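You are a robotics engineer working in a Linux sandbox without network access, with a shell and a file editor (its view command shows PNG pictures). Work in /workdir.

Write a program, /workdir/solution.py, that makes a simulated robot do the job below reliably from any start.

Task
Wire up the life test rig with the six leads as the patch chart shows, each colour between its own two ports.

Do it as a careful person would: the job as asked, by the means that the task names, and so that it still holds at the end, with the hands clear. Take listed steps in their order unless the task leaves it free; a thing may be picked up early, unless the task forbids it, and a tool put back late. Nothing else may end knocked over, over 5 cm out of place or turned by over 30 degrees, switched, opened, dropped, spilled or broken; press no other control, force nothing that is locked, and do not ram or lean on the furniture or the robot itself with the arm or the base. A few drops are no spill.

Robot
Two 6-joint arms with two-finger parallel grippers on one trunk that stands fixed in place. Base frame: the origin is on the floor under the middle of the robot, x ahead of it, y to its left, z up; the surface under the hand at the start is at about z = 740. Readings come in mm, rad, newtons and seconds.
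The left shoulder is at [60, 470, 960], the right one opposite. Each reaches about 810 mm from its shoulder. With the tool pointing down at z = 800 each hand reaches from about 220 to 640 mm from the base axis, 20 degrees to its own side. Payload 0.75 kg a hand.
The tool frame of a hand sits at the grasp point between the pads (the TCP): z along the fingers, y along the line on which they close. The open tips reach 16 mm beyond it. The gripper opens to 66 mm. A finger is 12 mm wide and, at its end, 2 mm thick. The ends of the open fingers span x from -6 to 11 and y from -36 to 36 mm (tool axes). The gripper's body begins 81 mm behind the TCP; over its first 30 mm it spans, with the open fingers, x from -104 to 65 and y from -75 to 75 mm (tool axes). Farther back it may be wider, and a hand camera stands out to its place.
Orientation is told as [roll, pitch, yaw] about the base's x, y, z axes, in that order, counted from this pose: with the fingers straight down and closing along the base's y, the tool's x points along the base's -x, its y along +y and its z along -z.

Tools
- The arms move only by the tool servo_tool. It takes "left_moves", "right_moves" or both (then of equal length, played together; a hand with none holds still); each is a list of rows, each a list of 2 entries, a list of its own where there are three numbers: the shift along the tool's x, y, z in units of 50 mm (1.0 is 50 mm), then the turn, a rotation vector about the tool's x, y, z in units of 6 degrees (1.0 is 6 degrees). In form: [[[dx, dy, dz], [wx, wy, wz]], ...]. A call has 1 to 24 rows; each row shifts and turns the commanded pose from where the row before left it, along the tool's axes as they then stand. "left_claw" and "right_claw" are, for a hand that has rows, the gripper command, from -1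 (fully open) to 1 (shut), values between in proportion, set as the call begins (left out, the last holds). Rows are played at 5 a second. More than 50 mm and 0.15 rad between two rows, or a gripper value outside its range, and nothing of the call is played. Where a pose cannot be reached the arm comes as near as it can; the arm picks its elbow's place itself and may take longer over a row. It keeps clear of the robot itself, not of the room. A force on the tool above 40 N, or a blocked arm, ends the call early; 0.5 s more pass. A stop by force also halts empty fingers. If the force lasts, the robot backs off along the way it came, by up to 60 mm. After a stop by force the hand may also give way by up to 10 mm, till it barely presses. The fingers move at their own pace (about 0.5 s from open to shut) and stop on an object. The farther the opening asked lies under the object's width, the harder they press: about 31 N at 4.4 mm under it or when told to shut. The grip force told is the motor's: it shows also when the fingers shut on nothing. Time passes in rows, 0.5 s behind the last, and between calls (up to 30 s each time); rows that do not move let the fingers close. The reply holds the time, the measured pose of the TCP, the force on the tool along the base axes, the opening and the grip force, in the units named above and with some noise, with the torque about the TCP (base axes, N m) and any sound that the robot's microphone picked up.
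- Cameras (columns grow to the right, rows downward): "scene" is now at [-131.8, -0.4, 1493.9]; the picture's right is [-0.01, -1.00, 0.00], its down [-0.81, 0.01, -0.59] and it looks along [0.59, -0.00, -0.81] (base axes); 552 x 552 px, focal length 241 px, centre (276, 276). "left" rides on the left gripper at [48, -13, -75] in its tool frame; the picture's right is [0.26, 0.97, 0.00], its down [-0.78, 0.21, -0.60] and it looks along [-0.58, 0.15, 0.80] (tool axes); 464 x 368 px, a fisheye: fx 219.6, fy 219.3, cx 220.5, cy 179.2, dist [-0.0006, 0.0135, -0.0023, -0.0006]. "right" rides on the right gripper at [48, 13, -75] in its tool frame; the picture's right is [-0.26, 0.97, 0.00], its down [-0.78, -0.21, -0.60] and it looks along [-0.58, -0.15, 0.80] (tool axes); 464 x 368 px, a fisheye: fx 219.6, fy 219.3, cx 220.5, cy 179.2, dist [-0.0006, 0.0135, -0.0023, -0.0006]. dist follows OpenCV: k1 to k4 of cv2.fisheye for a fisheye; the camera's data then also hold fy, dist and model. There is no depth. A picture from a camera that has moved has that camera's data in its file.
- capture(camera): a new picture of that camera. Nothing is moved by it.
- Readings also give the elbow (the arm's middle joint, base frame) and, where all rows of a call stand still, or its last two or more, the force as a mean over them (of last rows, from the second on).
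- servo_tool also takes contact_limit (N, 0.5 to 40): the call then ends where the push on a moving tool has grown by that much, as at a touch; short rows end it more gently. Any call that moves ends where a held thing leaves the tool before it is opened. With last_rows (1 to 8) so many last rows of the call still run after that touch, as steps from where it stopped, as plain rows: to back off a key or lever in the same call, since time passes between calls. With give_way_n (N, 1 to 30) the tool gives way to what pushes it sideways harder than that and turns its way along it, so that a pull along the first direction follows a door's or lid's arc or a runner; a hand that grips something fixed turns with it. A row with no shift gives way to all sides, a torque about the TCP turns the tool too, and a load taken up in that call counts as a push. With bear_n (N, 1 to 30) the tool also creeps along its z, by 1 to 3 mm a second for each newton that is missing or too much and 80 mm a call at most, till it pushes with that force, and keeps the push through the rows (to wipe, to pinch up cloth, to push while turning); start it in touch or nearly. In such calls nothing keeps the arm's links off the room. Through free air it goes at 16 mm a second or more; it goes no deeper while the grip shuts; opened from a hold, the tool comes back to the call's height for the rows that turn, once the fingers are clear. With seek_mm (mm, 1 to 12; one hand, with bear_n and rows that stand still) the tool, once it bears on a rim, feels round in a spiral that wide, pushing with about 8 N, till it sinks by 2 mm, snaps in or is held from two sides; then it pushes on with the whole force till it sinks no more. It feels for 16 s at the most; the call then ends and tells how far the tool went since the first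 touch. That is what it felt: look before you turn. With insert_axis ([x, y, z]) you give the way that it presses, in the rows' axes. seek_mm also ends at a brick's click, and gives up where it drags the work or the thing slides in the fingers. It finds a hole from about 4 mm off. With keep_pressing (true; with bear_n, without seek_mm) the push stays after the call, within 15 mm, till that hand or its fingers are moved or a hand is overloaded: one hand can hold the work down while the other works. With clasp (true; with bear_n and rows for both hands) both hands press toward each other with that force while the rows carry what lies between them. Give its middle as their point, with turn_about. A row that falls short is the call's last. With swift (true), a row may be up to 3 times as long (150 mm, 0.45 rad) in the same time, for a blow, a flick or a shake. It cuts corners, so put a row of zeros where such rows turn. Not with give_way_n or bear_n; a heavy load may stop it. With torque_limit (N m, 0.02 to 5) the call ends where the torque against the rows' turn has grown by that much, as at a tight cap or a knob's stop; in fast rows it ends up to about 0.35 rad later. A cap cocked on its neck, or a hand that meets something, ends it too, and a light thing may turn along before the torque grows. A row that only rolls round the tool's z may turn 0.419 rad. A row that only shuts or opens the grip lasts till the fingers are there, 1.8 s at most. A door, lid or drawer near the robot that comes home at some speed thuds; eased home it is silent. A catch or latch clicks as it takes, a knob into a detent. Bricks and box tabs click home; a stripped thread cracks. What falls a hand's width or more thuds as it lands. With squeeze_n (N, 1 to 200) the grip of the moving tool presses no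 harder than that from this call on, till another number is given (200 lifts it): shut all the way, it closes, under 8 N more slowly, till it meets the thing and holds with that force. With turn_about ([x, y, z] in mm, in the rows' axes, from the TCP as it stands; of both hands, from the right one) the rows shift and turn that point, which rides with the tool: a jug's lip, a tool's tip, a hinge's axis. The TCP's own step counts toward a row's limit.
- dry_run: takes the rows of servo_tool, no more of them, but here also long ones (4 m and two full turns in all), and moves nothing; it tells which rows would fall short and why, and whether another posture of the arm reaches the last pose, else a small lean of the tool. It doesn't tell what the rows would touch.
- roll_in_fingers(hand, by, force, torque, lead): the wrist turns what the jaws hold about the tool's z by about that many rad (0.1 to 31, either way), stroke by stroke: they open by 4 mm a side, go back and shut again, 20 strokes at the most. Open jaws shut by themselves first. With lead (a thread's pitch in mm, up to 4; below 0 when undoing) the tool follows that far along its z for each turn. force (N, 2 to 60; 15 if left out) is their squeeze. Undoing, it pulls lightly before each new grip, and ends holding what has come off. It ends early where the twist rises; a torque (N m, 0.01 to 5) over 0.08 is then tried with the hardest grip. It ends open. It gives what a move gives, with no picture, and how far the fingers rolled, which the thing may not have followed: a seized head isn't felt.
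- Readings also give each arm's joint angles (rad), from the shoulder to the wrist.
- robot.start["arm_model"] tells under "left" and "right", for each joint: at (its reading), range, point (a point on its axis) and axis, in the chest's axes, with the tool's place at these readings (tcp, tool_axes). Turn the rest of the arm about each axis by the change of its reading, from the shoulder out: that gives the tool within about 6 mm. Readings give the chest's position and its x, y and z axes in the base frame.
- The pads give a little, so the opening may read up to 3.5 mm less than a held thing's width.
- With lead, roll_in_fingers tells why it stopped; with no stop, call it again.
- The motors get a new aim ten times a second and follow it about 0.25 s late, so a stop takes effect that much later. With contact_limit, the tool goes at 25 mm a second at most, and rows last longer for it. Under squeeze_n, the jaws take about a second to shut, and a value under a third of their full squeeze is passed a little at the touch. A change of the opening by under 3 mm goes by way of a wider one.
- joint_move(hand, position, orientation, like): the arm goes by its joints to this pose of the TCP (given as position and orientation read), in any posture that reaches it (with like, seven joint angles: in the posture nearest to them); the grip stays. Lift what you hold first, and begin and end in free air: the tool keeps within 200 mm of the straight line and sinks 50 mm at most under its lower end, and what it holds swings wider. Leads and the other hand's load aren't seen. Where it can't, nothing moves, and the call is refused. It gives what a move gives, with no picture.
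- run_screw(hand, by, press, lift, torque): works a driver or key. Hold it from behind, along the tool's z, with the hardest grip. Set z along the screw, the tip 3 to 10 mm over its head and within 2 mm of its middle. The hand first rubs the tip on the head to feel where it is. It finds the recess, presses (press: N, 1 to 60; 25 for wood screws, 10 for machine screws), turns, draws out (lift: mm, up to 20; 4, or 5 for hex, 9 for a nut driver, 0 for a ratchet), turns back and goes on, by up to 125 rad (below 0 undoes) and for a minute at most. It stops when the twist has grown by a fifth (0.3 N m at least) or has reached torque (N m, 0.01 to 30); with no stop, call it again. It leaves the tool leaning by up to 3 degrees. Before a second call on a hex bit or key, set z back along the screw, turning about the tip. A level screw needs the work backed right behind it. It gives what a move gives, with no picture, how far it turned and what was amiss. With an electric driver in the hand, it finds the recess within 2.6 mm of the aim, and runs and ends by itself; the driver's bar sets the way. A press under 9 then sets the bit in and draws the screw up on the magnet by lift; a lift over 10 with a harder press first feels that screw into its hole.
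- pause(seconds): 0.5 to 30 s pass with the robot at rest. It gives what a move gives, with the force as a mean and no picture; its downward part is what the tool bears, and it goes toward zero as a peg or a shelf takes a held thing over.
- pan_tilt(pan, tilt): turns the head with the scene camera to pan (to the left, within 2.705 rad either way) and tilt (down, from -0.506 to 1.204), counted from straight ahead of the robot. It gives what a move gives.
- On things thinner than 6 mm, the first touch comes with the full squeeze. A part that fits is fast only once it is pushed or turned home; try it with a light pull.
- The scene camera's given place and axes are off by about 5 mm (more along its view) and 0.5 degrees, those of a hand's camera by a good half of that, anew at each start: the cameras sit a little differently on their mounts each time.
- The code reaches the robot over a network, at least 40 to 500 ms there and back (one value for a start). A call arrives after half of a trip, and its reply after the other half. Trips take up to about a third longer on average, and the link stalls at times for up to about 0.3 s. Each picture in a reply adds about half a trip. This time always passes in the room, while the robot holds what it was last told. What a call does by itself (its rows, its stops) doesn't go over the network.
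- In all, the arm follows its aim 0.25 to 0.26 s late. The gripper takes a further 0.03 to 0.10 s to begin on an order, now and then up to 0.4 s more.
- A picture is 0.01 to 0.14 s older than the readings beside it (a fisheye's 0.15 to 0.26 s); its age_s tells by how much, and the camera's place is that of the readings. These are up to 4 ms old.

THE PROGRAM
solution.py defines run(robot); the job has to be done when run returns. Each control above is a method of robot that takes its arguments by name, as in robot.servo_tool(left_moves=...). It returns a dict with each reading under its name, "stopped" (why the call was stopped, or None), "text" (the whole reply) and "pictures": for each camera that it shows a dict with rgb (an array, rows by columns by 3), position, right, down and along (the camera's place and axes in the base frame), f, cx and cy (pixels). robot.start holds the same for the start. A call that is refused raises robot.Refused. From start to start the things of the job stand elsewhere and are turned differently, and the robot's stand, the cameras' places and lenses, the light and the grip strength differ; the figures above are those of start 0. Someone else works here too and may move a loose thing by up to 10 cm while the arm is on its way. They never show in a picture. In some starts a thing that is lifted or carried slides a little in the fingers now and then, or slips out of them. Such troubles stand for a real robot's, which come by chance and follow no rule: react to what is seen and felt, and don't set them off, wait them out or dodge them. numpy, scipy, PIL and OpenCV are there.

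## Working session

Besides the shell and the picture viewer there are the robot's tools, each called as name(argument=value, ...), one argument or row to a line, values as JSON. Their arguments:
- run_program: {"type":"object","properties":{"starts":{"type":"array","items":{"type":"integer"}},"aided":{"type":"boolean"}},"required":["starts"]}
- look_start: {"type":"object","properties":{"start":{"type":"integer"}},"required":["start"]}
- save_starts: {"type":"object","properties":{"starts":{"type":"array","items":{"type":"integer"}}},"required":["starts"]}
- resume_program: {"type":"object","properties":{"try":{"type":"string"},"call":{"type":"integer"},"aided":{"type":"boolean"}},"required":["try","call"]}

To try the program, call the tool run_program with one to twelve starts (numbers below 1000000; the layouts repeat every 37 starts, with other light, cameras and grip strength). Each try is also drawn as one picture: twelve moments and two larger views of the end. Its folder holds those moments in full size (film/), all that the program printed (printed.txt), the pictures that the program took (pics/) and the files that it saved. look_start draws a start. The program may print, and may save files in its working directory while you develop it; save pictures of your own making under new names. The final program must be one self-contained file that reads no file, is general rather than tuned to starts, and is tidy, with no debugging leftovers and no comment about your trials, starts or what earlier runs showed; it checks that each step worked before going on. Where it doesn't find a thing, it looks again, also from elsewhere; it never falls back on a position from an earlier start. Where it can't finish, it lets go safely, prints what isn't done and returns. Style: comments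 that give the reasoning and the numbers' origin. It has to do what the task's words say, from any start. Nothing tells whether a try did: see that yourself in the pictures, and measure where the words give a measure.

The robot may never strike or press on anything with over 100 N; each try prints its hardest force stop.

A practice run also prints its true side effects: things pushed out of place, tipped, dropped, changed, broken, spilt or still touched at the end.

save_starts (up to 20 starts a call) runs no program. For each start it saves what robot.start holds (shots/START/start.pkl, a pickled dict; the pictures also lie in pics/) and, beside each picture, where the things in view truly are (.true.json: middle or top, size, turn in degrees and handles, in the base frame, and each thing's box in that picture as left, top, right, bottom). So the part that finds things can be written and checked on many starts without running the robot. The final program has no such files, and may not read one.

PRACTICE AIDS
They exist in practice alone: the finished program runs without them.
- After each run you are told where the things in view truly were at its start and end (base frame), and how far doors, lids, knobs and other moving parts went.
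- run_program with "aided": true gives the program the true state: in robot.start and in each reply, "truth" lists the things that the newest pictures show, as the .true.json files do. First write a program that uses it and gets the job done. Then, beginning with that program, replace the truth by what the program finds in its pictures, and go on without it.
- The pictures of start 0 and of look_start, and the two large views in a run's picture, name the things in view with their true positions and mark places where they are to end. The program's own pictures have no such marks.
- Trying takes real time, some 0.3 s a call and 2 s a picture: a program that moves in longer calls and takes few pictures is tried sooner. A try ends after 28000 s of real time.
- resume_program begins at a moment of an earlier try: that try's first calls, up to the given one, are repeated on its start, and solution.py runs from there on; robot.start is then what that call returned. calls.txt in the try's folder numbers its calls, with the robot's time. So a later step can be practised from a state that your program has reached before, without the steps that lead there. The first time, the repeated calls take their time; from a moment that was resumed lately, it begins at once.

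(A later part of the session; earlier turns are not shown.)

```bash
cd /workdir && cat src/c_box.py src/d_survey.py src/e_plug.py
```

```text
class Box:
    """One of the three units. Its own axes: x to the back, y to the left, origin mid-panel."""

    def __init__(self, name, size, pitch, row, ports, ink):
        self.name, self.size, self.ink = name, np.array(size, float), ink
        middle = (len(ports) - 1) / 2
        self.ports = {p: np.array([row, (middle - i) * pitch, 0.0]) for i, p in enumerate(ports)}
        self.pose = np.zeros(3)  # x, y and yaw
        # A mark is a word, a port or a display: letters under 2.5 mm apart run together.
        words = cv2.dilate((ink > 0.5).astype(np.uint8), np.ones((1, int(2.5 * INK_SCALE)), np.uint8))
        self.marks = []
        for x, y, w, h, _ in cv2.connectedComponentsWithStats(words)[2][1:]:
            centre = (np.array(ink.shape) / 2 - [y + h / 2, x + w / 2]) / INK_SCALE
            self.marks.append((np.r_[centre, 0.0], np.array([h + 5 * INK_SCALE, w + 2.5 * INK_SCALE, 0]) / 2 / INK_SCALE))

    @property
    def top(self):
        return TABLE + self.size[2]

    def to_base(self, points, pose=None):
        x, y, yaw = self.pose if pose is None else pose
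        return np.asarray(points) @ rot_z(yaw).T + [x, y, self.top]

    def to_own(self, points):
        return (np.asarray(points) - [*self.pose[:2], self.top]) @ rot_z(self.pose[2])

    def port(self, name):
        return self.to_base(self.ports[name])

    def distance(self, points):
        """How far points lie outside the box's outline, seen from above (negative inside)."""
        over = np.abs(self.to_own(points)[..., :2]) - self.size[:2] / 2
        return norm(np.maximum(over, 0), axis=-1) + np.minimum(over.max(-1), 0)

    def ink_at(self, own):
        place = (np.array(self.ink.shape) - 1) / 2 - own[..., :2] * INK_SCALE
        return cv2.remap(self.ink, place[..., ::-1].astype(np.float32), None, cv2.INTER_LINEAR)


def vertex(a, b, c):
    return float(np.clip((a - c) / (2 * (a - 2 * b + c) - 1e-9), -0.5, 0.5))


def peak_of(score, y, x):
    """The place of a local maximum, to a fraction of a pixel."""
    return np.array([x + vertex(*score[y, x - 1:x + 2]), y + vertex(*score[y - 1:y + 2, x])])


RING = np.array([[a, b, 0] for a in (-1, 0, 1) for b in (-1, 0, 1) if a or b], float)


def match_marks(view, boxes, reach, keep=1):
    """Look for each mark within `reach` pixels of where this view should show it.

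    Gives (box, the mark's place on it, pixel, correlation), for up to `keep` places a mark.
    A mark that a finger, a lead or a plug covers correlates badly and drops out.
    """
    border = reach + 2
    grey = cv2.copyMakeBorder(cv2.GaussianBlur(view.grey(), (0, 0), 0.6), *[border] * 4, cv2.BORDER_REPLICATE)
    found = []
    for box in boxes:
        if view.position[2] < box.top + 15:
            continue
        for centre, half in box.marks:
            outline = view.pixels(box.to_base(centre + RING * half))
            if not view.shows(outline, 1).all() or min(cv2.minAreaRect(outline.astype(np.float32))[1]) < 4.5:
                continue
            (x0, y0), (x1, y1) = np.floor(outline.min(0)).astype(int), np.ceil(outline.max(0)).astype(int) + 1
            fine = 2 if (x1 - x0) * (y1 - y0) > 900 else 4
            grid = np.meshgrid(*[(np.arange(a * fine, b * fine) + 0.5) / fine - 0.5 for a, b in ((x0, x1), (y0, y1))])
            own = box.to_own(view.on_level(np.stack(grid, -1), box.top))
            inside = np.all(np.abs(own - centre)[..., :2] < half[:2], -1).astype(np.float32)
            patch, mask = (cv2.resize(a, (x1 - x0, y1 - y0), interpolation=cv2.INTER_AREA)
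                           for a in (box.ink_at(own) * inside, inside))
            patch = 1 - cv2.GaussianBlur(patch, (0, 0), 0.85, borderType=cv2.BORDER_CONSTANT)
            area = grey[y0 + 1:y1 + 2 * border - 1, x0 + 1:x1 + 2 * border - 1]
            score = cv2.matchTemplate(area, patch, cv2.TM_CCOEFF_NORMED, mask=(mask > 0.7).astype(np.float32))
            score = np.nan_to_num(score, nan=0, posinf=0, neginf=0)
            tops = (score == cv2.dilate(score, np.ones((5, 5)))) & (score > 0.62) & (score < 1.001)
            places = sorted(np.argwhere(tops[1:-1, 1:-1]) + 1, key=lambda p: -score[p[0], p[1]])
            for y, x in places[:keep]:
                pixel = view.pixels(box.to_base(centre)) + peak_of(score, y, x) - (reach + 1)
                found.append((box, centre, pixel, float(score[y, x])))
    return found


def pixel_error(correlation):
    """A clean match is good to a quarter pixel; a partly covered one to about one."""
    return 0.2 + 3.0 * (1 - np.asarray(correlation))


def solve(residuals, spread, start=None, rounds=8, scale=2.0):
    """Least squares with a Gaussian prior round zero, in which outliers count less and less.

    `residuals` gives one row per observation, in units of its error; `spread` holds the
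    prior's standard deviations. Gives the solution and its covariance.
    """
    spread = np.asarray(spread, float)
    x = np.zeros(len(spread)) if start is None else np.array(start, float) / spread
    for k in range(rounds):
        r = residuals(x * spread)
        jac = np.stack([(residuals((x + 1e-3 * e) * spread) - r) / 1e-3 for e in np.eye(len(x))], -1)
        width = scale * max(1, 2 ** (rounds - 4 - k))
        weight = 1 / (1 + (r * r).mean(1) / width ** 2)
        info = np.einsum("n,nki,nkj->ij", weight, jac, jac) + np.eye(len(x))
        x = x - np.linalg.solve(info, np.einsum("n,nki,nk->i", weight, jac, r) + x)
    return x * spread, np.linalg.inv(info) * np.outer(spread, spread)


def common_turn(view, found, tolerance):
    """The turn of the camera that most matches agree on, tried from pairs of them."""
    want = unit(np.array([b.to_base(c) for b, c, _, _ in found]) - view.position)
    seen = view.rays([f[2] for f in found])
    mark = np.unique(want.round(6), axis=0, return_inverse=True)[1].ravel()
    worth = np.array([f[3] for f in found]) - 0.5
    best, answer = 0, None
    pairs = np.argwhere(np.triu((np.abs(np.arccos(np.clip(want @ want.T, -1, 1)) - np.arccos(np.clip(seen @ seen.T, -1, 1)))
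                                 < tolerance) & (want @ want.T < np.cos(0.12))))
    for pair in sorted(pairs, key=lambda p: -worth[p].sum())[:600]:
        u, _, vt = np.linalg.svd(want[pair].T @ seen[pair])
        turn = u @ np.diag([1, 1, np.linalg.det(u @ vt)]) @ vt
        fit = worth * np.maximum(0, 1 - (norm(seen @ turn.T - want, axis=1) / tolerance) ** 2)
        total = ndimage.maximum(fit, mark, np.unique(mark)).sum()
        if total > best and np.trace(turn) > 1 + 2 * np.cos(0.3):
            best, answer = total, (vector_of(turn), [f for f, w in zip(found, fit) if w > 0])
    return answer


def locate(view, boxes, shift, turn, trust=None):
    """Correct a view's pose by the print on the boxes.

    `shift` and `turn` tell how far off the pose may be. Gives the corrected view, the matches
    that bear it out and the pose's covariance, or None. With `trust`, marks on other boxes than
    that one count less, because the boxes' places are known less well than their print.
    """
    spread = np.r_[[shift] * 3, [turn] * 3]
    reach = int(view.focal[0] * (2.5 * turn + 2 * shift / 120)) + 3
    found = match_marks(view, boxes, min(reach, 60), keep=3)
    agreed = common_turn(view, found, 0.02 + shift / 400) if len(found) > 2 else None
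    if agreed is None:
        return None
    change, found = np.r_[0, 0, 0, agreed[0]], agreed[1]
    for reach in (7, 3, 2, 0):
        if len(found) < 3:
            return None
        points = np.array([b.to_base(c) for b, c, _, _ in found])
        pixels = np.array([f[2] for f in found])
        error = pixel_error([f[3] for f in found])[:, None]
        error = error + np.array([[0.4 * (trust is not None and f[0] is not trust)] for f in found])
        change, cov = solve(lambda c: (view.moved(c).pixels(points) - pixels) / error, spread, change)
        if reach:
            found = match_marks(view.moved(change), boxes, reach)
    view = view.moved(change)
    found = [f for f, miss in zip(found, norm(view.pixels(points) - pixels, axis=1)) if miss < 1.5]
    return (view, found, cov) if len(found) >= 4 else None


def level_grid(centre, half, z, step):
    """Points of a level rectangle, laid out as a map: x up, y to the left."""
    xs, ys = (c + np.arange(h, -h - 1e-6, -step) for c, h in zip(centre, half))
    return np.stack(np.broadcast_arrays(xs[:, None], ys[None, :], float(z)), -1)


def spot_box(view, box, step=2.5):
    """Find a box's panel in a picture of the head camera. Gives the correlation and the pose."""
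    grid = level_grid((520, 0), (330, 520), box.top, step)
    seen = np.log(view.sample(view.grey(), grid) + 10)
    # Only the print is compared, not the light that falls on it.
    seen = seen - cv2.GaussianBlur(seen, (0, 0), 12 / step)
    best = (-1.0, None)
    patch = level_grid((0, 0), [step * (box.size[1] / 2 // step + 12)] * 2, 0, step / 4)
    for yaw in np.arange(-0.6, 0.61, 0.03):
        own = patch @ rot_z(yaw)
        over = (np.abs(own[..., :2]) - box.size[:2] / 2).max(-1)
        # Ink gives back about a fifth of the panel's light, what lies round it about half; the
        # camera's pixels are about 4 mm wide there.
        light = np.where(over < 0, 1 - 0.8 * box.ink_at(own), 0.5).astype(np.float32)
        light = np.log(cv2.GaussianBlur(light, (0, 0), 2.6 * 4 / step)[::4, ::4])
        light, mask = light - cv2.GaussianBlur(light, (0, 0), 12 / step), (over < 3)[::4, ::4].astype(np.float32)
        score = np.nan_to_num(cv2.matchTemplate(seen, light, cv2.TM_CCOEFF_NORMED, mask=mask), nan=0, posinf=0, neginf=0)
        y, x = np.unravel_index(score.argmax(), score.shape)
        if best[0] < score[y, x] < 1:
            best = (float(score[y, x]), np.r_[grid[y + len(light) // 2, x + len(light) // 2, :2], yaw])
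    return best
class Survey:
    """The boxes' poses and both arms' errors, fitted together to the print seen by the hands."""

    def __init__(self, boxes, arms):
        self.boxes, self.arms, self.sights = boxes, arms, []
        self.first = np.array([b.pose for b in boxes])
        self.estimate = np.zeros(3 * len(boxes) + len(arms) * len(ARM_SPREAD))

    def add(self, arm, view, found):
        owners = np.array([self.boxes.index(f[0]) for f in found])
        own, pixels = np.array([f[1] for f in found]), np.array([f[2] for f in found])
        points = np.array([b.to_base(c) for b, c, _, _ in found])
        # Beyond the fitted errors a camera's pose scatters by about 1 mm and 0.3 degrees, which
        # moves all marks of one picture together.
        scatter = np.stack([(view.moved(d).pixels(points) - view.pixels(points)).ravel()
                            for d in np.diag([1.0] * 3 + [0.005] * 3)], -1)
        cov = np.diag(np.repeat(pixel_error([f[3] for f in found]), 2) ** 2) + scatter @ scatter.T
        self.sights.append((arm, arm.q.copy(), view.picture, owners, own, pixels, np.linalg.inv(np.linalg.cholesky(cov))))

    def split(self, x):
        return self.first + x[:self.first.size].reshape(-1, 3), x[self.first.size:].reshape(len(self.arms), -1)

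    def misses(self, x):
        poses, errors = self.split(x)
        rows = []
        for arm, q, picture, owners, own, pixels, whiten in self.sights:
            points = np.stack([b.to_base(own, p) for b, p in zip(self.boxes, poses)])[owners, np.arange(len(own))]
            seen = arm.view(picture, q, errors[self.arms.index(arm)]).pixels(points)
            rows.append((whiten @ (seen - pixels).ravel()).reshape(-1, 2))
        return np.concatenate(rows)

    def fit(self, rounds=8):
        # The head camera placed the boxes to about 10 mm and 3 degrees.
        spread = np.r_[np.tile([10, 10, 0.05], len(self.boxes)), np.tile(ARM_SPREAD, len(self.arms))]
        self.estimate = solve(self.misses, spread, self.estimate, rounds)[0]
        poses, errors = self.split(self.estimate)
        for box, pose in zip(self.boxes, poses):
            box.pose = pose
        for arm, error in zip(self.arms, errors):
            arm.error = error
# ---------------------------------------------------------------------------
# Plugs lying about. Measured in close pictures: a pin of 14 x 4 mm, a body of
# 30 x 13 x 13 mm and a tail of 10 mm, on a cable 4 mm thick.
# ---------------------------------------------------------------------------
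PIN, BODY, THICK = 14.0, 30.0, 13.0
# log(red / green) and log(blue / green) of each plastic against the mat. Shade leaves them alone.
HUES = {"red": (1.1, 0.0), "yellow": (0.3, -0.95), "blue": (-0.45, 0.75), "green": (-0.65, -0.3), "grey": (0.13, 0.08)}


class Plug:
    """A plug lying flat: the middle of its body and the direction of its pin."""

    def __init__(self, colour, place, angle, score):
        self.colour, self.place, self.angle, self.score = colour, np.array(place, float), angle, score

    @property
    def tip(self):
        return self.place + (BODY / 2 + PIN) * heading(self.angle)


def colour_evidence(rgb, seen, step, pixel):
    """For each lead's colour, a map of how much a level view looks like it (0 to 1)."""
    light = np.log(cv2.GaussianBlur(rgb, (0, 0), 0.6) + 6)
    hue = light[..., [0, 2]] - light[..., 1:2]
    hue -= np.median(hue[seen], axis=0)
    maps = {}
    for colour, direction in HUES.items():
        size, (u, v) = norm(direction), unit(np.array(direction))
        maps[colour] = np.clip((hue @ [u, v] - 1.2 * np.abs(hue @ [-v, u]) - min(0.04, 0.12 * size)) / (0.85 * size), 0, 1)
    # White and black share the hue of grey, and are lighter and no lighter than the mat round them.
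    plain = maps.pop("grey") * np.clip(1.3 - 3 * np.max(list(maps.values()), axis=0), 0, 1)
    grey = light.mean(2)
    grey = np.where(seen, grey, np.median(grey[seen]))
    grey = (grey - cv2.medianBlur((grey * 45).astype(np.uint8), 2 * int(22 / step) + 1) / 45).astype(np.float32)
    maps["white"] = np.clip((grey - 0.05) / 0.7, 0, 1) * np.minimum(2 * plain, 1)
    # The cameras' sharpening draws a dark line, two pixels wide, round light things.
    halo = cv2.dilate(cv2.GaussianBlur(grey, (0, 0), 2.5 / step), np.ones([2 * int(2.5 * pixel / step) + 1] * 2))
    maps["black"] = plain * np.clip(0.6 - 3 * grey, 0, 1) * np.clip(2.2 - 3 * halo, 0, 1)
    return {colour: (m * seen).astype(np.float32) for colour, m in maps.items()}


def plug_pattern(angle, step, blur, colour):
    """Maps centred on a plug's body: its shape, the part that counts, and the room before its pin."""
    own = level_grid((0, 0), [step * (44 // step)] * 2, 0, step / 2) @ rot_z(angle)
    s, t = own[..., 0], np.abs(own[..., 1])
    behind = -s - BODY / 2
    shape = (np.abs(s) < BODY / 2) & (t < THICK / 2 + 0.5) | (behind > 0) & (t < np.maximum(4 - 0.15 * behind, 2))
    # The steel pin has the hue of the white and black plugs.
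    shape = shape + {"white": 0.5, "black": 0.3}.get(colour, 0) * ((s > BODY / 2) & (s < BODY / 2 + PIN) & (t < 2))
    shape = cv2.GaussianBlur(shape.astype(np.float32), (0, 0), 2 * blur / step)
    maps = shape, (s > -40) & (s < 34) & (t < 13 + blur), (s > 28) & (s < 42) & (t < 5)
    return [m[::2, ::2].ravel().astype(np.float32) for m in maps]


class Ground:
    """A level patch of a picture, as a map of the leads' colours. `cover` hides parts of it."""

    def __init__(self, view, centre, half, cover, level=TABLE):
        z = level + THICK / 2
        self.pixel = norm(np.r_[centre[:2], z] - view.position) / view.focal[0]
        self.step = float(np.clip(0.7 * self.pixel, 1.0, 2.2))
        self.grid = level_grid(centre[:2], np.add(half, 44), z, self.step)
        self.seen = view.shows(view.pixels(self.grid), 2)
        coarse = self.grid[1::2, 1::2]
        hidden = np.any([solid.hides(view.position, coarse) for solid in cover], axis=0).astype(np.uint8)
        self.seen &= cv2.resize(hidden, self.seen.shape[::-1], interpolation=cv2.INTER_NEAREST) == 0
        self.seen[0, 0] = True
        self.evidence = colour_evidence(view.sample(view.rgb, self.grid).astype(np.float32), self.seen, self.step, self.pixel)

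    def at(self, image, points):
        cells = (self.grid[0, 0, :2] - np.asarray(points)[..., :2]) / self.step
        return ndimage.map_coordinates(image, np.moveaxis(cells, -1, 0), order=1, mode="nearest")

    def clutter(self, points, blur, but=None):
        """How much of the ground round these points is covered by leads."""
        leads = np.max([m for colour, m in self.evidence.items() if colour != but], axis=0)
        return self.at(cv2.GaussianBlur(np.clip(2 * leads - 0.3, 0, 1), (0, 0), blur / self.step), points)

    def plugs(self, colour):
        """The plugs of a colour that lie here, the likeliest first."""
        evidence, step = self.evidence[colour], self.step
        angles = np.arange(0, 2 * np.pi, rad(10))
        shape, mask, room = np.stack([plug_pattern(a, step, 0.5 + 0.55 * self.pixel, colour) for a in angles], -1)
        edge = int(44 // step)
        windows = [np.lib.stride_tricks.sliding_window_view(m, [2 * edge + 1] * 2) for m in (evidence, self.seen.astype(np.float32))]
        places = np.argwhere(cv2.GaussianBlur(evidence, (0, 0), 4 / step)[edge:-edge, edge:-edge] > 0.2)
        scores = np.zeros((len(angles), *evidence.shape), np.float32)
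        for part in np.array_split(places, len(places) // 500 + 1):
            e, v = (w[part[:, 0], part[:, 1]].reshape(len(part), len(mask)) for w in windows)
            # Correlation over the seen part only. A match counts less if it is faint, if it is half
            # hidden, or if it goes on beyond the pin, as a cable or a crack does.
            count, sum_e, sum_s = v @ mask + 1, e @ mask, v @ (shape * mask)
            together = e @ (shape * mask) - sum_e * sum_s / count
            spread_e = np.maximum(e ** 2 @ mask - sum_e ** 2 / count, 0) + 0.002 * count
            spread_s = np.maximum(v @ (shape ** 2 * mask) - sum_s ** 2 / count, 1)
            strength = np.maximum(together / spread_s, 1e-3)
            shown = np.minimum(sum_s / (shape * mask).sum(0), count / mask.sum(0) + 0.2)
            goes_on = e @ room / (v @ room + 1) / strength
            scores[:, part[:, 0] + edge, part[:, 1] + edge] = (
                together / np.sqrt(spread_e * spread_s) * np.minimum(strength / 0.45, 1) ** 0.5
                * np.minimum(shown + 0.1, 1) * np.clip(1.05 - 0.6 * goes_on, 0.7, 1)).T
        best, found = scores.max(0), []
        for y, x in np.argwhere((best == cv2.dilate(best, np.ones([2 * int(9 / step) + 1] * 2))) & (best > 0.45)):
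            k = scores[:, y, x].argmax()
            around = scores[np.arange(k - 1, k + 2) % len(angles), y - 1:y + 2, x - 1:x + 2].max(axis=(1, 2))
            angle = angles[k] + rad(10) * vertex(*around)
            place = self.grid[0, 0] - step * np.r_[peak_of(best, y, x)[::-1], 0]
            found.append(Plug(colour, place, wrap(angle), float(best[y, x])))
        found.sort(key=lambda plug: -plug.score)
        # A weaker match that overlaps a plug is that plug's tail or pin.
        return [p for i, p in enumerate(found) if not any(
            np.all(np.abs((p.place - o.place) @ rot_z(o.angle))[:2] < [32, 10]) for o in found[:i])]


def front_edge(view, start):
    """Where the bench's dark rim, or the robot's stand before it, ends the ground in front of x = start."""
    grid = level_grid((start - 160, 0), (160, 250), TABLE, 4.0)
    rows = np.median(view.sample(view.grey(), grid), axis=1)
    dark = np.flatnonzero(rows[4:] < 0.72 * rows[:-4])
    return grid[dark[0] + 3 if len(dark) else 20, 0, 0]
```

```bash
cd /workdir && cat src/f_chart.py src/g_hand.py src/h_held.py dev.py rep.py sh.py solution.py
```

```text
# ---------------------------------------------------------------------------
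# The patch chart: an A3 sheet that leans back by 30 degrees. On it, u runs to
# the left from the middle and v up from the lower edge. Each row holds a bar in
# the lead's colour and, for each end, a stripe in the box's colour and a dark
# label with the port's name.
# ---------------------------------------------------------------------------
SHEET, LEAN = np.array([420.0, 297.0]), rad(30)
ROWS = 242.0 - 43 * np.arange(6)
LABELS, LABEL_SIZE, STRIPES = (66.0, -176.0), np.array([50.0, 31.0]), (200.0, -42.0)
# log(red, green, blue) of the bars against the paper.
BARS = {"red": (-0.3, -1.2, -1.2), "green": (-1.0, -0.4, -0.85), "blue": (-1.1, -0.75, -0.25),
        "yellow": (0.0, -0.1, -0.75), "black": (-1.5, -1.5, -1.5), "white": (0.05, 0.05, 0.05)}
# How much a box's stripe darkens the paper's red and blue.
STRIPE_SHADE = {"battery": (-0.3, -0.3), "sample": (-0.1, -0.25), "counter": (-0.75, -0.5)}


def sheet_grid(centre, half, step):
    """Places (u, v) of a rectangle on the sheet, laid out as one reads it."""
    return np.stack(np.meshgrid(*[c + np.arange(h, -h - 1e-6, -step) for c, h in zip(centre, half)]), -1)


def on_sheet(pose, places):
    axes = rot_z(pose[2]) @ rot_y(LEAN)
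    return places @ axes[:, 1:].T + [pose[0], pose[1], TABLE]


def chart_pattern(view, step=5.0):
    """The picture and the sheet's layout, both with even light taken out, and the layout's places."""
    grey = np.log(view.grey() + 10)
    places = sheet_grid((0, 160), (230, 155), step)
    u, v = places[..., 0], places[..., 1]
    label = (np.abs(u[..., None] - LABELS).min(-1) < LABEL_SIZE[0] / 2) & (np.abs(v[..., None] - ROWS).min(-1) < LABEL_SIZE[1] / 2)
    title = (np.abs(u - 5) < 195) & (np.abs(v - 283) < 11)
    pattern = ((np.abs(u) < SHEET[0] / 2) & (v < SHEET[1] + 5)) - label * 1.0 - title * 0.4
    pattern = cv2.GaussianBlur(pattern.astype(np.float32), (0, 0), 0.7)
    return cv2.GaussianBlur(grey, (0, 0), 0.7) - cv2.GaussianBlur(grey, (0, 0), 8), pattern - cv2.GaussianBlur(pattern, (0, 0), 32 / step), places


def spot_chart(view, behind, step=5.0):
    """Find the chart by the pattern of its labels. Gives the correlation and (x, y, yaw) of its foot."""
    grey, pattern, places = chart_pattern(view, step)
    band, best = sheet_grid((0, 160), (630, 155), step), (-1.0, None)
    for x, yaw in itertools.product(behind[0] + np.arange(0, 260, 12), np.arange(-0.35, 0.36, 0.05)):
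        pose = np.array([x, behind[1], yaw])
        score = cv2.matchTemplate(view.sample(grey, on_sheet(pose, band)), pattern, cv2.TM_CCOEFF_NORMED)[0]
        if score.max() > best[0]:
            best = (score.max(), pose + (400 - step * score.argmax()) * heading(yaw + np.pi / 2))
    fit = minimize(lambda p: -np.corrcoef(view.sample(grey, on_sheet(p, places)).ravel(), pattern.ravel())[0, 1], best[1],
                   method="Nelder-Mead", options={"initial_simplex": best[1] + np.r_[np.zeros((1, 3)), np.diag([5, 4, 0.02])], "maxfev": 120})
    return -fit.fun, fit.x


def label_of(box, port, blur):
    """How a port's label should look, a pixel to the mm: the panel's word, as large as fits."""
    centre, half = min(box.marks, key=lambda mark: norm(mark[0] - box.ports[port] - [-22, 0, 0]))
    word = box.ink_at(centre + level_grid((0, 0), half[:2], 0, 0.25))
    x, y, w, h = cv2.boundingRect((word > 0.5).astype(np.uint8))
    scale = min(43 / w, 22 / h)
    move = np.array([[scale, 0, 24.5 - scale * (x + w / 2 - 0.5)], [0, scale, 15 - scale * (y + h / 2 - 0.5)]])
    label = cv2.warpAffine(cv2.GaussianBlur(word, (0, 0), 0.5 / scale), move, (50, 31))
    return cv2.GaussianBlur(np.pad(label, 8, constant_values=1), (0, 0), blur)[10:-10, 10:-10]


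def chart_evidence(view, pose, boxes):
    """How well each row's bar fits each colour, and each end's label and stripe each port."""
    light = np.log(view.rgb.astype(np.float32) + 8)

    def patch(centre, half):
        return view.sample(light, on_sheet(pose, sheet_grid(centre, half, 1.0)))

    def shade(centre, half, beside):
        return np.mean(patch(centre, half), (0, 1)) - np.median(patch(np.add(centre, beside), half), (0, 1))

    bars = np.array([shade((0, v), (25, 3), (0, 21)) for v in ROWS])
    colours = -norm(bars[:, None] - np.array(list(BARS.values())), axis=2)
    pixel = norm(on_sheet(pose, SHEET * [0, 0.5]) - view.position) / view.focal[0]
    labels = [[label_of(box, port, k * pixel) for k in (0.45, 0.7)] for box in boxes for port in box.ports]
    shades = np.array([STRIPE_SHADE[box.name] for box in boxes for _ in box.ports])
    ports = []
    for v, (u, stripe) in itertools.product(ROWS, zip(LABELS, STRIPES)):
        seen = np.exp(patch((u, v), LABEL_SIZE / 2 + 4).mean(2))
        words = [max(cv2.matchTemplate(seen, t, cv2.TM_CCOEFF_NORMED).max() for t in pair) for pair in labels]
        ports.append(words - 0.3 * norm(shade((stripe, v + 12), (1, 2), (-25, 0))[[0, 2]] - shades, axis=1))
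    return colours, np.array(ports)


def best_match(scores):
    """The best one-to-one matching of rows to columns, and its lead over the next best."""
    rows, columns = linear_sum_assignment(scores, maximize=True)
    others = []
    for cell in zip(rows, columns):
        barred = scores.copy()
        barred[cell] = -1e3
        others.append(barred[linear_sum_assignment(barred, maximize=True)].sum())
    return columns, scores[rows, columns].sum() - max(others)
# ---------------------------------------------------------------------------
# The hand, and what stands in its way.
# ---------------------------------------------------------------------------
FINGERTIP = 16.0  # beyond the TCP
# A lying plug is taken with the hand leaning back over its cable. At 37 degrees the bracket on
# the hand's back clears the bench then, and the camera clears the panels once the plug is upright.
TILT = rad(37)
JAWS = 27  # opening for a plug: 7 mm to spare a side, and the next plug lies 25 mm off


@functools.lru_cache(None)
def hand_shape(sign, opening):
    """The hand's convex parts in its own axes, and points spread over them.

    Fingers, camera, rail, motor and bracket, as measured in pictures of one hand by the other.
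    """
    finger = np.r_[corners((-6, 7), (0, 2), (FINGERTIP,)), corners((-21, 21), (2, 24), (-32,)),
                   corners((-30, 30), (2, 29), (-62,)), corners((-22, 22), (4, 29), (-85,))] + [0, opening / 2, 0]
    parts = [finger, finger * [1, -1, 1], corners((42, 66), (13 * sign - 10, 13 * sign + 10), (-93, -73)),
             corners((-32, 30), (-77, 77), (-112, -79)), corners((-36, 30), (-36, 36), (-235, -112)),
             corners((-110, -32), (-26, 26), (-148, -96))]
    cloud = [a + (b - a) * t for part in parts for a, b in itertools.combinations(part, 2) for t in np.linspace(0, 1, 5)]
    return [Solid(part) for part in parts], np.unique(np.round(np.array(cloud) / 2) * 2, axis=0)


class Fingers:
    """What a hand's own fingers hide from its camera."""

    def __init__(self, arm):
        self.tcp, self.axes = arm.pose()
        self.parts = hand_shape(arm.sign, round(arm.reading("opening")))[0][:2]

    def hides(self, eye, points):
        eye, points = (eye - self.tcp) @ self.axes, (points - self.tcp) @ self.axes
        # The camera's place on the hand is known to about 3 mm.
        return np.any([part.hides(eye, points, 3.0) for part in self.parts], axis=0)


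class Socket:
    """A port, the colour that the chart gives it, and whether its plug is in."""

    def __init__(self, box, name):
        self.box, self.name, self.colour, self.filled = box, name, None, False

    def __str__(self):
        return f"{self.colour} lead in {self.box.name} {self.name}"

    @property
    def place(self):
        return self.box.port(self.name)

    def outline(self):
        """Points on a plug that stands here."""
        return self.place + np.r_[corners((-6.5, 0, 6.5), (-6.5, 0, 6.5), (15, BODY)), corners((-3, 3), (-3, 3), (BODY + 10,))]


class Bench:
    """The boxes, their sockets, the chart and the robot's own stand."""

    def __init__(self, boxes):
        self.boxes, self.chart, self.solids = boxes, None, []
        self.sockets = [Socket(box, name) for box in boxes for name in box.ports]

    def rebuild(self):
        self.solids = [Solid(box.to_base(corners(*[(-d / 2, d / 2) for d in box.size[:2]], (-box.size[2], 0)))) for box in self.boxes]
        # The chart is placed by the head camera alone, so it is taken 15 mm nearer and wider.
        sheet = on_sheet(self.chart - [15, 0, 0], corners((-SHEET[0] / 2 - 15, SHEET[0] / 2 + 15), (0, SHEET[1] + 15), (0,))[:, :2])
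        self.solids.append(Solid(np.r_[sheet, sheet * [1, 1, 0] + TABLE * UP]))
        # The robot's stand is 95 mm higher than the bench and ends 175 mm ahead of its middle.
        self.solids.append(Solid(corners((-300, 180), (-800, 800), (600, 838))))

    def clearance(self, arm, q, opening, filled=None):
        """How far the hand stays from boxes, chart, stand and the plugs that are in."""
        tcp, axes = arm.pose(q)
        parts, cloud = hand_shape(arm.sign, opening)
        cloud = tcp + cloud @ axes.T
        gaps = [solid.gap(cloud).min() for solid in self.solids]
        filled = [s for s in self.sockets if s.filled] if filled is None else filled
        if filled:
            posts = (np.concatenate([s.outline() for s in filled]) - tcp) @ axes
            gaps += [part.gap(posts).min() for part in parts]
        return min(gaps)


class Grip:
    """A plug in the fingers: its pin's tip and direction in the tool's axes."""

    def __init__(self, tip, along):
        self.tip, self.along = np.array(tip, float), unit(np.array(along, float))


def grasp_pose(plug, turn, tilt, lift=0.0):
    """The tool pose that sets the fingertips on the ground on either side of a plug's middle."""
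    axes = tool_axes(plug.angle + np.pi + turn, tilt)
    return plug.place - FINGERTIP * axes[:, 2] + (6 * abs(np.sin(tilt)) - THICK / 2 + lift) * UP, axes


def usual_grip():
    plug = Plug(None, np.zeros(3), 0.0, 1.0)
    tcp, axes = grasp_pose(plug, 0.0, TILT)
    return Grip((plug.tip - tcp) @ axes, heading(0.0) @ axes)


def upright_posture(bench, arm, socket, filled=None):
    """The best joint angles for pushing a plug into a socket, with their merit; None if there are none."""
    best, grip = None, usual_grip()
    for yaw in np.arange(-1.2, 1.21, 0.08):
        axes = tool_axes(yaw, TILT - np.pi / 2)
        q = arm.joints_for(socket.place - axes @ grip.tip, axes)
        # With the wrist nearly straight the forearm spins at the least change of pose, and with
        # the elbow nearly straight its friction reads as 30 N.
        if q is None or q[4] < 0.35 or q[2] < 0.75 or max(abs(q[3]), abs(q[5])) > 2.6:
            continue
        room = bench.clearance(arm, arm.bring(q, grip.tip, socket.place - PIN * UP), 20, filled)
        merit = min(room, 7) / 2 + 4 * min(q[2], 1.1) + 4 * min(q[4], 0.6) - 0.3 * abs(q[3]) - 0.5 * abs(yaw - socket.box.pose[2])
        if room > 2 and (best is None or merit > best[0]):
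            best = (merit, q)
    return best
def held_edges(grip, eye):
    """Points on the edges that the hand camera sees of a held plug, and whether each runs along it."""
    face = unit(np.cross([0, 1, 0], grip.along))
    near = np.sign(eye[1] - grip.tip[1])
    half = THICK / 2 - 0.3
    across = [(-PIN, t, half) for t in np.linspace(-5, 5, 9)] + [(-PIN - BODY, t, half) for t in (-5.5, -5, 5, 5.5)] + [(-0.4, t, 0.5) for t in (-0.6, 0, 0.6)]
    lengthwise = [(s, t, u) for s in np.linspace(-15.5, -21, 6) for t, u in ((near * half, -half + 1), (-near * half, half - 1))]
    lengthwise += [(s, t, 0) for s in np.linspace(-3, -10, 5) for t in (-2, 2)]
    points = grip.tip + np.array(across + lengthwise) @ np.array([grip.along, [0, 1, 0], face])
    return points, np.arange(len(points)) >= len(across)


def measure_grip(view, tcp, axes, grip, slack):
    """Where the plug sits in the fingers, from its edges. Gives the grip and how well it fits."""
    points, lengthwise = held_edges(grip, (view.position - tcp) @ axes)
    light = cv2.GaussianBlur(np.log(view.rgb.astype(np.float32) + 15), (0, 0), 0.8)
    slopes = [cv2.Sobel(light, cv2.CV_32F, 1 - k, k) / 8 for k in (0, 1)]
    line = unit(np.diff(view.pixels(tcp + (grip.tip - np.outer([20, 0], grip.along)) @ axes.T), axis=0)[0])
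    maps = [np.tanh(norm(slopes[0] * a + slopes[1] * b, axis=2) / 0.15).astype(np.float32) for a, b in (line, (-line[1], line[0]))]
    ds, dt = np.meshgrid(np.arange(-slack, slack + 0.1, 0.2), np.arange(-6, 6.1, 0.2))
    shifts = ds.reshape(-1, 1) * grip.along + dt.reshape(-1, 1) * np.array([0, 1, 0])
    where = tcp + (points + shifts[:, None]) @ axes.T
    score = np.where(lengthwise, view.sample(maps[1], where), view.sample(maps[0], where)).mean(1)
    best = np.argmax(score - 0.05 * (ds.ravel() / slack) ** 2)
    return Grip(grip.tip + shifts[best], grip.along), float(score[best])
import sys,time,pickle,glob,os,traceback
INK_SCALE=4
for f in sorted(glob.glob('/workdir/src/*.py')):
    exec(compile(open(f).read(),f,'exec'))
np.set_printoptions(precision=2,suppress=True,linewidth=250)
PN={'sample':['EARTH','FEED','A','B','C'],'battery':['EARTH','POS','NEG'],'counter':['COM','1','2','3']}
def mk(f='/workdir/tpl4.pkl'):
    T=pickle.load(open(f,'rb')); B=[]
    for n,o in T.items():
        b=Box(n,[o['D'],o['W'],o['H']],o['pitch'],o['row'],PN[n],o['ink']); b.pose=o['pose'].copy(); B.append(b)
    return B
def fmt(a):
    if isinstance(a,np.ndarray): return '('+' '.join(('%.0f' if abs(x)>=50 else '%.1f' if abs(x)>=3 else '%.2f')%x for x in a.ravel())+')'
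    if isinstance(a,(list,tuple)): return '['+' '.join(map(fmt,a))+']'
    if isinstance(a,(float,np.floating)): return '%.2f'%a
    return str(a)
class DevLink(Link):
    def __init__(s,robot):
        super().__init__(robot); s.n=0; s.pics=[]; s.tag=''; s.extra=None; s.f=open('log.txt','w'); s.pf=open('pics.pkl','wb'); s.job=None
    def say(s,*a): print(*map(fmt,a),file=s.f,flush=True)
    def call(s,name,**k):
        r=super().call(name,**k); s.n+=1
        if 'left_position' in r:
            ex=[l[:110] for l in r['text'].split('\n') if l.startswith('heard')]
            for h in('left','right'):
                if h+'_moves' in k or k.get('hand')==h:
                    s.say(f"    #{s.n} [{r['clock']}] {h[0]} n={len(k.get(h+'_moves',[]))}",np.array(r[h+'_position']),'F',np.array(r[h+'_ft_force']).round(),'op',r[h+'_opening'],('STOP '+r['stopped'][:110]) if r['stopped'] else '',ex or '')
        if name=='capture':
            p=dict(r['pictures'][k['camera']]); p['tag']=s.tag; p['cam']=k['camera']; p['truth']=r.get('truth'); p['state']={a:b for a,b in s.readings.items() if a not in('pictures','truth','text','arm_model')}
            p['extra']=s.extra and (*s.extra[:3],s.extra[3].tip,s.extra[3].along); j=s.job
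            if j:
                p['boxes']=[b.pose.copy() for b in j.bench.boxes]; p['chart']=j.bench.chart; p['filled']=[x.filled for x in j.bench.sockets]; p['job']=getattr(j,'now','')
                if k['camera']=='scene': v=View(p).moved(j.head_shift)
                else: a=j.arms[k['camera']=='right']; v=a.view(p); p['pose']=a.pose()
                p['view']=(v.position,v.axes)
            p['rgb']=cv2.imencode('.png',p['rgb'])[1]; pickle.dump(p,s.pf); s.pf.flush()
            s.pics.append(0); s.say(f'    #{s.n} pic',len(s.pics)-1,k['camera'],s.tag); s.tag=''; s.extra=None
        return r
    def __getstate__(s): return {}
class DevJob(Job):
    def note(s,*a):
        if a[0]=='==': s.now=a[1]; pickle.dump(s,open(f'state{s.link.n}.pkl','wb')) if not s.keep(s) else 0
        s.link.say(*a)
    @staticmethod
    def keep(s):
        st=dict(arms=[(a.error,a.lead,a.aim,a.shoulder) for a in s.arms],boxes=[b.pose for b in s.bench.boxes],chart=s.bench.chart,sockets=[(x.colour,x.filled) for x in s.bench.sockets],shift=s.head_shift,front=s.front,parked=[a in s.parked for a in s.arms])
        pickle.dump(st,open(f'state{s.link.n}.pkl','wb')); return True
def go(robot,colours,state=None):
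    link=DevLink(robot); t=time.process_time()
    if state:
        st=pickle.load(open(state,'rb'))
        if 'arm_model' not in link.readings: link.readings=dict(link.readings,arm_model=pickle.load(open('/workdir/shots/0/start.pkl','rb'))['arm_model'])
    job=DevJob(link,mk()); link.job=job; job.colours=colours
    try:
        if state:
            for a,x,p in zip(job.arms,st['arms'],st['parked']):
                a.error,a.lead,a.aim,a.shoulder=x
                if p: job.parked.add(a)
            for b,x in zip(job.bench.boxes,st['boxes']): b.pose=x
            for b,x in zip(job.bench.sockets,st['sockets']): b.colour,b.filled=x
            job.bench.chart,job.head_shift,job.front=st['chart'],st['shift'],st['front']; job.bench.rebuild()
        else: job.prepare()
        job.work()
    except BaseException: link.say('CRASH',traceback.format_exc())
    link.say('END',sum(x.filled for x in job.bench.sockets),'cpu',time.process_time()-t)
    print('filled',sum(x.filled for x in job.bench.sockets))
import sys,glob,re
for d in sorted(glob.glob(f'/workdir/runs/{int(sys.argv[1]):03d}_*'),key=lambda s:int(s.split('start')[-1])):
    out=d.split('start')[-1]+':'
    for l in open(d+'/log.txt'):
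        if l.startswith('=='): w=l.split(); out+=f' |{w[1][:3]} {w[4][0]}{w[5][:3]}'
        elif l.startswith('plan'): out+=' '+('L' if ' left (' in l else 'R')+('' if l.strip().endswith('None') else 'stage')
        elif l.startswith('TROUBLE'): out+=' !!'+l[8:48].strip()+'!!'
        elif l.startswith(('CRASH','END','NOTE')) or re.match(r'\w*Error',l): out+=' '+l.strip()[:70]
        elif 'pressed' in l: w=l.split(); out+=' ok' if w[-2]=='True' else f' x{float(w[-1]):.0f}@{w[2]}'
        elif 'STOP' in l: out+=' STOP'+l.split()[0]
    print(out)
import sys,glob,pickle,cv2,numpy as np
from sheet import sheet
def rundir(r):
    if '_' in r: a,b=r.split('_'); return f'/workdir/runs/{int(a):03d}_start{b}'
    return glob.glob(f'/workdir/runs/{int(r):03d}_*')[0]
def pics(r):
    out=[]; f=open((r if r.startswith(('/','runs')) else rundir(r))+'/pics.pkl','rb')
    while True:
        try: out.append(pickle.load(f))
        except Exception: return out
def dec(p): p=dict(p); p['rgb']=cv2.imdecode(p['rgb'],1); return p
if __name__=='__main__':
    from lib0 import project
    sc=float(sys.argv[1]); cols=int(sys.argv[2]); ims=[]
    for a in sys.argv[3:]:
        if '_' in a: P=pics(a); r=a; continue
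        for i in (range(*map(int,a.split(':'))) if ':' in a else [int(a)]):
            if i>=len(P): break
            p=dec(P[i]); im=p['rgb']
            if p['cam']=='scene':
                c=project(p,[400,50,780]).astype(int); im=cv2.resize(im[c[1]-95:c[1]+55,c[0]-95-30:c[0]+95+30],(464,int(464*150/250)),interpolation=cv2.INTER_CUBIC)
            else: im=im[::-1,::-1]
            im=cv2.resize(im,None,fx=sc,fy=sc,interpolation=cv2.INTER_CUBIC)
            cv2.putText(im,f"{r} {i%len(P)} {p['cam'][0]} {p['tag']}",(5,14),0,0.5,(255,255,0),2); ims.append(im)
    sheet(ims,cols)
import sys; sys.path.insert(0,'/workdir')
from dev import *
def run(robot):
    link=Link(robot); A=[Arm(link,'left'),Arm(link,'right')]; f=open('log.txt','w')
    for a in A: a.jump(a.joints_for(np.array([290.,-500*a.sign,1020]),tool_axes(0)))
    Q=[np.array([-.55,.85,1.17,1.15,.86,-1.73]),np.array([.45,1.0,.81,-.87,.58,1.09])]
    def both(aims):
        link.call('servo_tool',**{a.side+'_moves':a.rows([a.aim,x]) for a,x in zip(A,aims)})
        for a,x in zip(A,aims): a.update(); a.aim=x.copy()
    for a,q in zip(A,Q):
        a.move(q-[0,0.3,0,0,0,0]); a.move(q-[0,.05,0.03,0,0,0]); a.move(q-[0,.03,0,0,0,0])
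    both([a.aim for a in A]); both([a.aim for a in A])
    for a in A: print(((a.aim-a.q)*1000).round(1),file=f)
    both([np.r_[a.q[0],a.aim[1]-.012,a.q[2]-.004,a.q[3:]] for a in A])
    for j,steps in ((4,[1.5]*10+[-1.5]*14),(3,[2]*10+[-2]*14),(1,[6,6]+[2]*10)):
        q0=[a.q.copy() for a in A]; a0=[a.aim.copy() for a in A]; R=[[],[]]
        for s in steps:
            both([a.aim+np.eye(6)[j]*s/1000 for a in A])
            for k in (0,1): R[k].append((A[k].q-q0[k])*1000)
        for k in (0,1):
            R[k]=np.array(R[k]); print(A[k].side,'joint',j,'lead0 %.1f'%((a0[k]-q0[k])[j]*1000),' '.join('%.1f'%x for x in R[k][:,j]),'| others',np.abs(R[k]).max(0).round(1),file=f,flush=True)
        if j!=1: both([np.where(np.arange(6)==j,a.q,a.aim) for a in A])
```

```bash
cd /workdir && ls runs/ && for d in runs/023*; do echo $d; cat $d/log.txt; done; python3 rep.py 22
```

```text
003_start0
004_start0
005_start1
006_start0
007_start0
007_start37
007_start74
008_start0
009_start0
010_start0
011_start0
012_start0
013_start0
014_start0
015_start0
016_start0
017_start1
017_start10
017_start11
017_start12
017_start2
017_start3
017_start4
017_start5
017_start6
017_start7
017_start8
017_start9
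018_start1
019_start1
020_start4
020_start6
020_start9
021_start4
022_start12
022_start4
022_start6
022_start9
023_start12
023_start4
runs/023_start12
[-1.6 -9.5 -0.7  7.5  3.3 -6.9]
[ -2.5 -10.   -1.2   4.1   0.1 -10.5]
left joint 4 lead0 0.4 -0.2 -0.2 -0.5 -0.6 0.6 12.6 13.3 13.5 13.8 12.0 14.1 14.0 13.8 14.0 14.0 11.3 9.1 11.3 9.3 -1.9 -1.8 -1.9 -2.2 -3.1 | others [ 1.   1.   5.4  6.4 14.1 11.9]
right joint 4 lead0 -3.2 -0.1 0.3 0.2 1.1 -1.4 0.2 12.2 12.2 10.1 9.7 8.2 10.0 9.5 8.1 9.9 10.0 12.7 8.6 3.4 3.1 2.4 2.6 3.0 -8.4 | others [ 1.   1.   8.9  9.  12.7  8.7]
left joint 3 lead0 3.2 -0.1 -0.1 -0.1 2.0 0.3 0.4 7.4 14.5 14.4 14.9 14.9 16.4 16.4 17.1 11.9 12.0 9.0 8.9 5.2 2.8 -0.9 -1.1 -6.6 -7.0 | others [ 0.7  1.1  2.8 17.1  5.9  5.5]
right joint 3 lead0 -5.6 -0.2 -0.8 6.0 5.8 7.3 6.6 8.9 8.8 21.4 21.8 22.2 22.6 16.3 16.3 12.9 15.0 13.6 -1.0 -0.9 -0.8 -1.1 7.3 1.6 -1.5 | others [ 1.2  1.9  4.9 22.6  7.4 13.5]
left joint 1 lead0 -22.1 -0.7 -0.1 3.0 3.4 4.2 6.7 7.2 8.6 10.3 12.6 13.6 18.1 | others [ 0.3 18.1  1.2 10.6  3.8  7.5]
right joint 1 lead0 -26.0 -0.0 -1.0 -0.5 -0.8 -0.6 -0.0 3.9 4.9 6.9 9.3 16.0 16.9 | others [ 0.6 16.9  8.8 11.5  4.7 14.4]
runs/023_start4
[ 0.7 -9.7 -1.1  4.  -1.2  1.6]
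[ -4.3  15.4  -3.5  13.5  12.  -18.6]
left joint 4 lead0 1.2 0.1 0.1 1.2 0.2 2.1 0.5 9.6 9.7 9.6 12.3 12.3 14.0 11.7 11.8 14.9 9.0 8.9 7.8 8.8 6.8 7.8 7.9 2.1 4.0 | others [ 1.2  1.2  5.5  8.5 14.9  8.3]
right joint 4 lead0 -0.3 -1.3 -1.0 -1.0 -0.2 0.7 0.5 0.1 14.0 14.7 14.6 14.5 17.2 16.5 15.3 13.9 14.5 4.0 3.9 3.9 3.9 3.9 1.0 -2.7 -3.8 | others [ 3.   7.7  6.7 10.9 17.2 12. ]
left joint 3 lead0 11.1 -0.0 -0.0 -0.0 16.1 17.1 17.0 21.0 22.2 21.5 21.4 21.2 21.2 21.2 24.2 17.8 15.7 15.8 14.7 14.6 1.2 1.0 1.6 1.5 1.5 | others [ 0.8  1.3  3.9 24.2  4.3  8.3]
right joint 3 lead0 6.1 -0.3 -5.2 -5.6 -5.2 4.7 4.9 23.4 23.1 22.8 22.3 21.9 21.9 21.9 21.9 20.9 19.9 19.8 6.7 7.0 6.7 13.9 2.6 1.6 1.7 | others [ 1.9  4.5  3.2 23.4  3.7 15.7]
left joint 1 lead0 -22.1 0.6 0.2 1.8 4.6 5.0 5.1 6.2 6.3 15.6 15.9 17.2 19.4 | others [ 1.1 19.4  3.3  7.6  2.8  5.9]
right joint 1 lead0 -8.7 1.7 3.8 4.3 4.1 5.1 5.3 5.9 5.6 6.9 6.8 9.1 9.1 | others [ 0.9  9.1  4.1 12.1  6.5 18.9]
4: |bla cCOM Rstage STOP#57 R x1@19 x2@22 x0@25 x2@28 ok |bla bNEG Rstage Rstage R !!the plug lies otherwise than it seemed!! |bla bNEG R x1@47 x2@50 x1@55 x2@60 ok !!the robot refused servo_tool: row 1 step!! CRASH Traceback (most recent call last): END 1 cpu 53.40
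6: |bla cCOM Rstage Rstage R !!the plug lies otherwise than it seemed!! |bla cCOM R !!the plug lies otherwise than it seemed!! |bla cCOM R x-0@28 x0@32 x-1@37 x2@40 x-0@45 !!the plug does not go in!! |bla bNEG Lstage !!the plug lies out of reach!! |bla bNEG Lstage Lstage Lstage Lstage !!the plug does not lie as it should!! |bla bNEG Lstage Lstage Lstage Lstage !!the plug does not lie as it should!! |whi sC Rstage Rstage Rstage R x1@81 x1@85 ok |whi c1 Rstage R x1@101 x2@106 x1@111 x8@115 !!the robot refused servo_tool: row 1 step!! CRASH Traceback (most recent call last): END 1 cpu 89.62
9: |bla cCOM R x1@17 x2@22 ok |bla bNEG Lstage Lstage L x10@37 x4@40 x9@43 x4@48 x10@51 !!the plug does not go in!! |bla bNEG !!no plug to be had!! |bla bNEG !!no plug to be had!! |whi sC Rstage STOP#336 R x-0@76 x-0@80 x1@84 x1@89 x-2@92 !!the plug does not go in!! |whi sC R x0@102 x2@106 x1@110 x2@113 x-0@116 !!the plug does not go in!! |whi sC !!no plug to be had!! |whi c1 !!no plug to be had!! |whi c1 !!no plug to be had!! |whi c1 !!no plug to be had!! |blu sB L ok |blu c3 Lstage Lstage L ok |yel sA L ok |yel c2 L ok |red sFEE Lstage L ok |red bPOS !!no plug to be had!! |red bPOS !!no plug to be had!! |red bPOS !!no plug to be had!! |gre sEAR !!no plug to be had!! |gre sEAR !!no plug to be had!! |gre sEAR !!no plug to be had!! |gre bEAR !!no plug to be had!! |gre bEAR !!no plug to be had!! |gre bEAR !!no plug to be had!! END 6 cpu 415.62
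12: |bla cCOM Rstage Rstage Rstage Rstage !!the plug does not lie as it should!! |bla cCOM Rstage Rstage Rstage Rstage !!the plug does not lie as it should!! |bla cCOM Rstage Rstage Rstage Rstage !!the plug does not lie as it should!! |bla bNEG Rstage Rstage Rstage Rstage !!the plug does not lie as it should!! |bla bNEG Rstage Rstage Rstage Rstage !!the plug does not lie as it should!! |bla bNEG Rstage Rstage Rstage Rstage !!the plug does not lie as it should!! |whi sC R x0@70 x2@75 ok |whi c1 Rstage R x2@88 x2@92 x0@97 x2@100 ok |blu sB L x0@112 x1@115 x-0@118 x2@121 x2@124 !!the plug does not go in!! |blu sB Lstage L x-13@134 x-12@138 x-13@141 x-11@144 x-14@147 !!the plug does not go in!! |blu sB !!no plug to be had!! |blu c3 !!no plug to be had!! |blu c3 !!no plug to be had!! |blu c3 !!no plug to be had!! |yel sA L x2@164 x1@167 ok |yel c2 Lstage L x1@180 x2@185 x3@190 x1@195 ok |red sFEE L x1@209 x1@214 ok |red bPOS L ok |gre sEAR Rstage L x0@238 x1@242 x9@246 x2@249 x8@253 !!the plug does not go in!! |gre sEAR Rstage Rstage Rstage Rstage !!the plug does not lie as it should!! |gre sEAR Rstage Rstage Rstage Rstage !!the plug does not lie as it should!! |gre bEAR L !!the plug lies otherwise than it seemed!! |gre bEAR L !!the plug lies otherwise than it seemed!! |gre bEAR L !!the plug lies otherwise than it seemed!! END 6 cpu 171.00
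```

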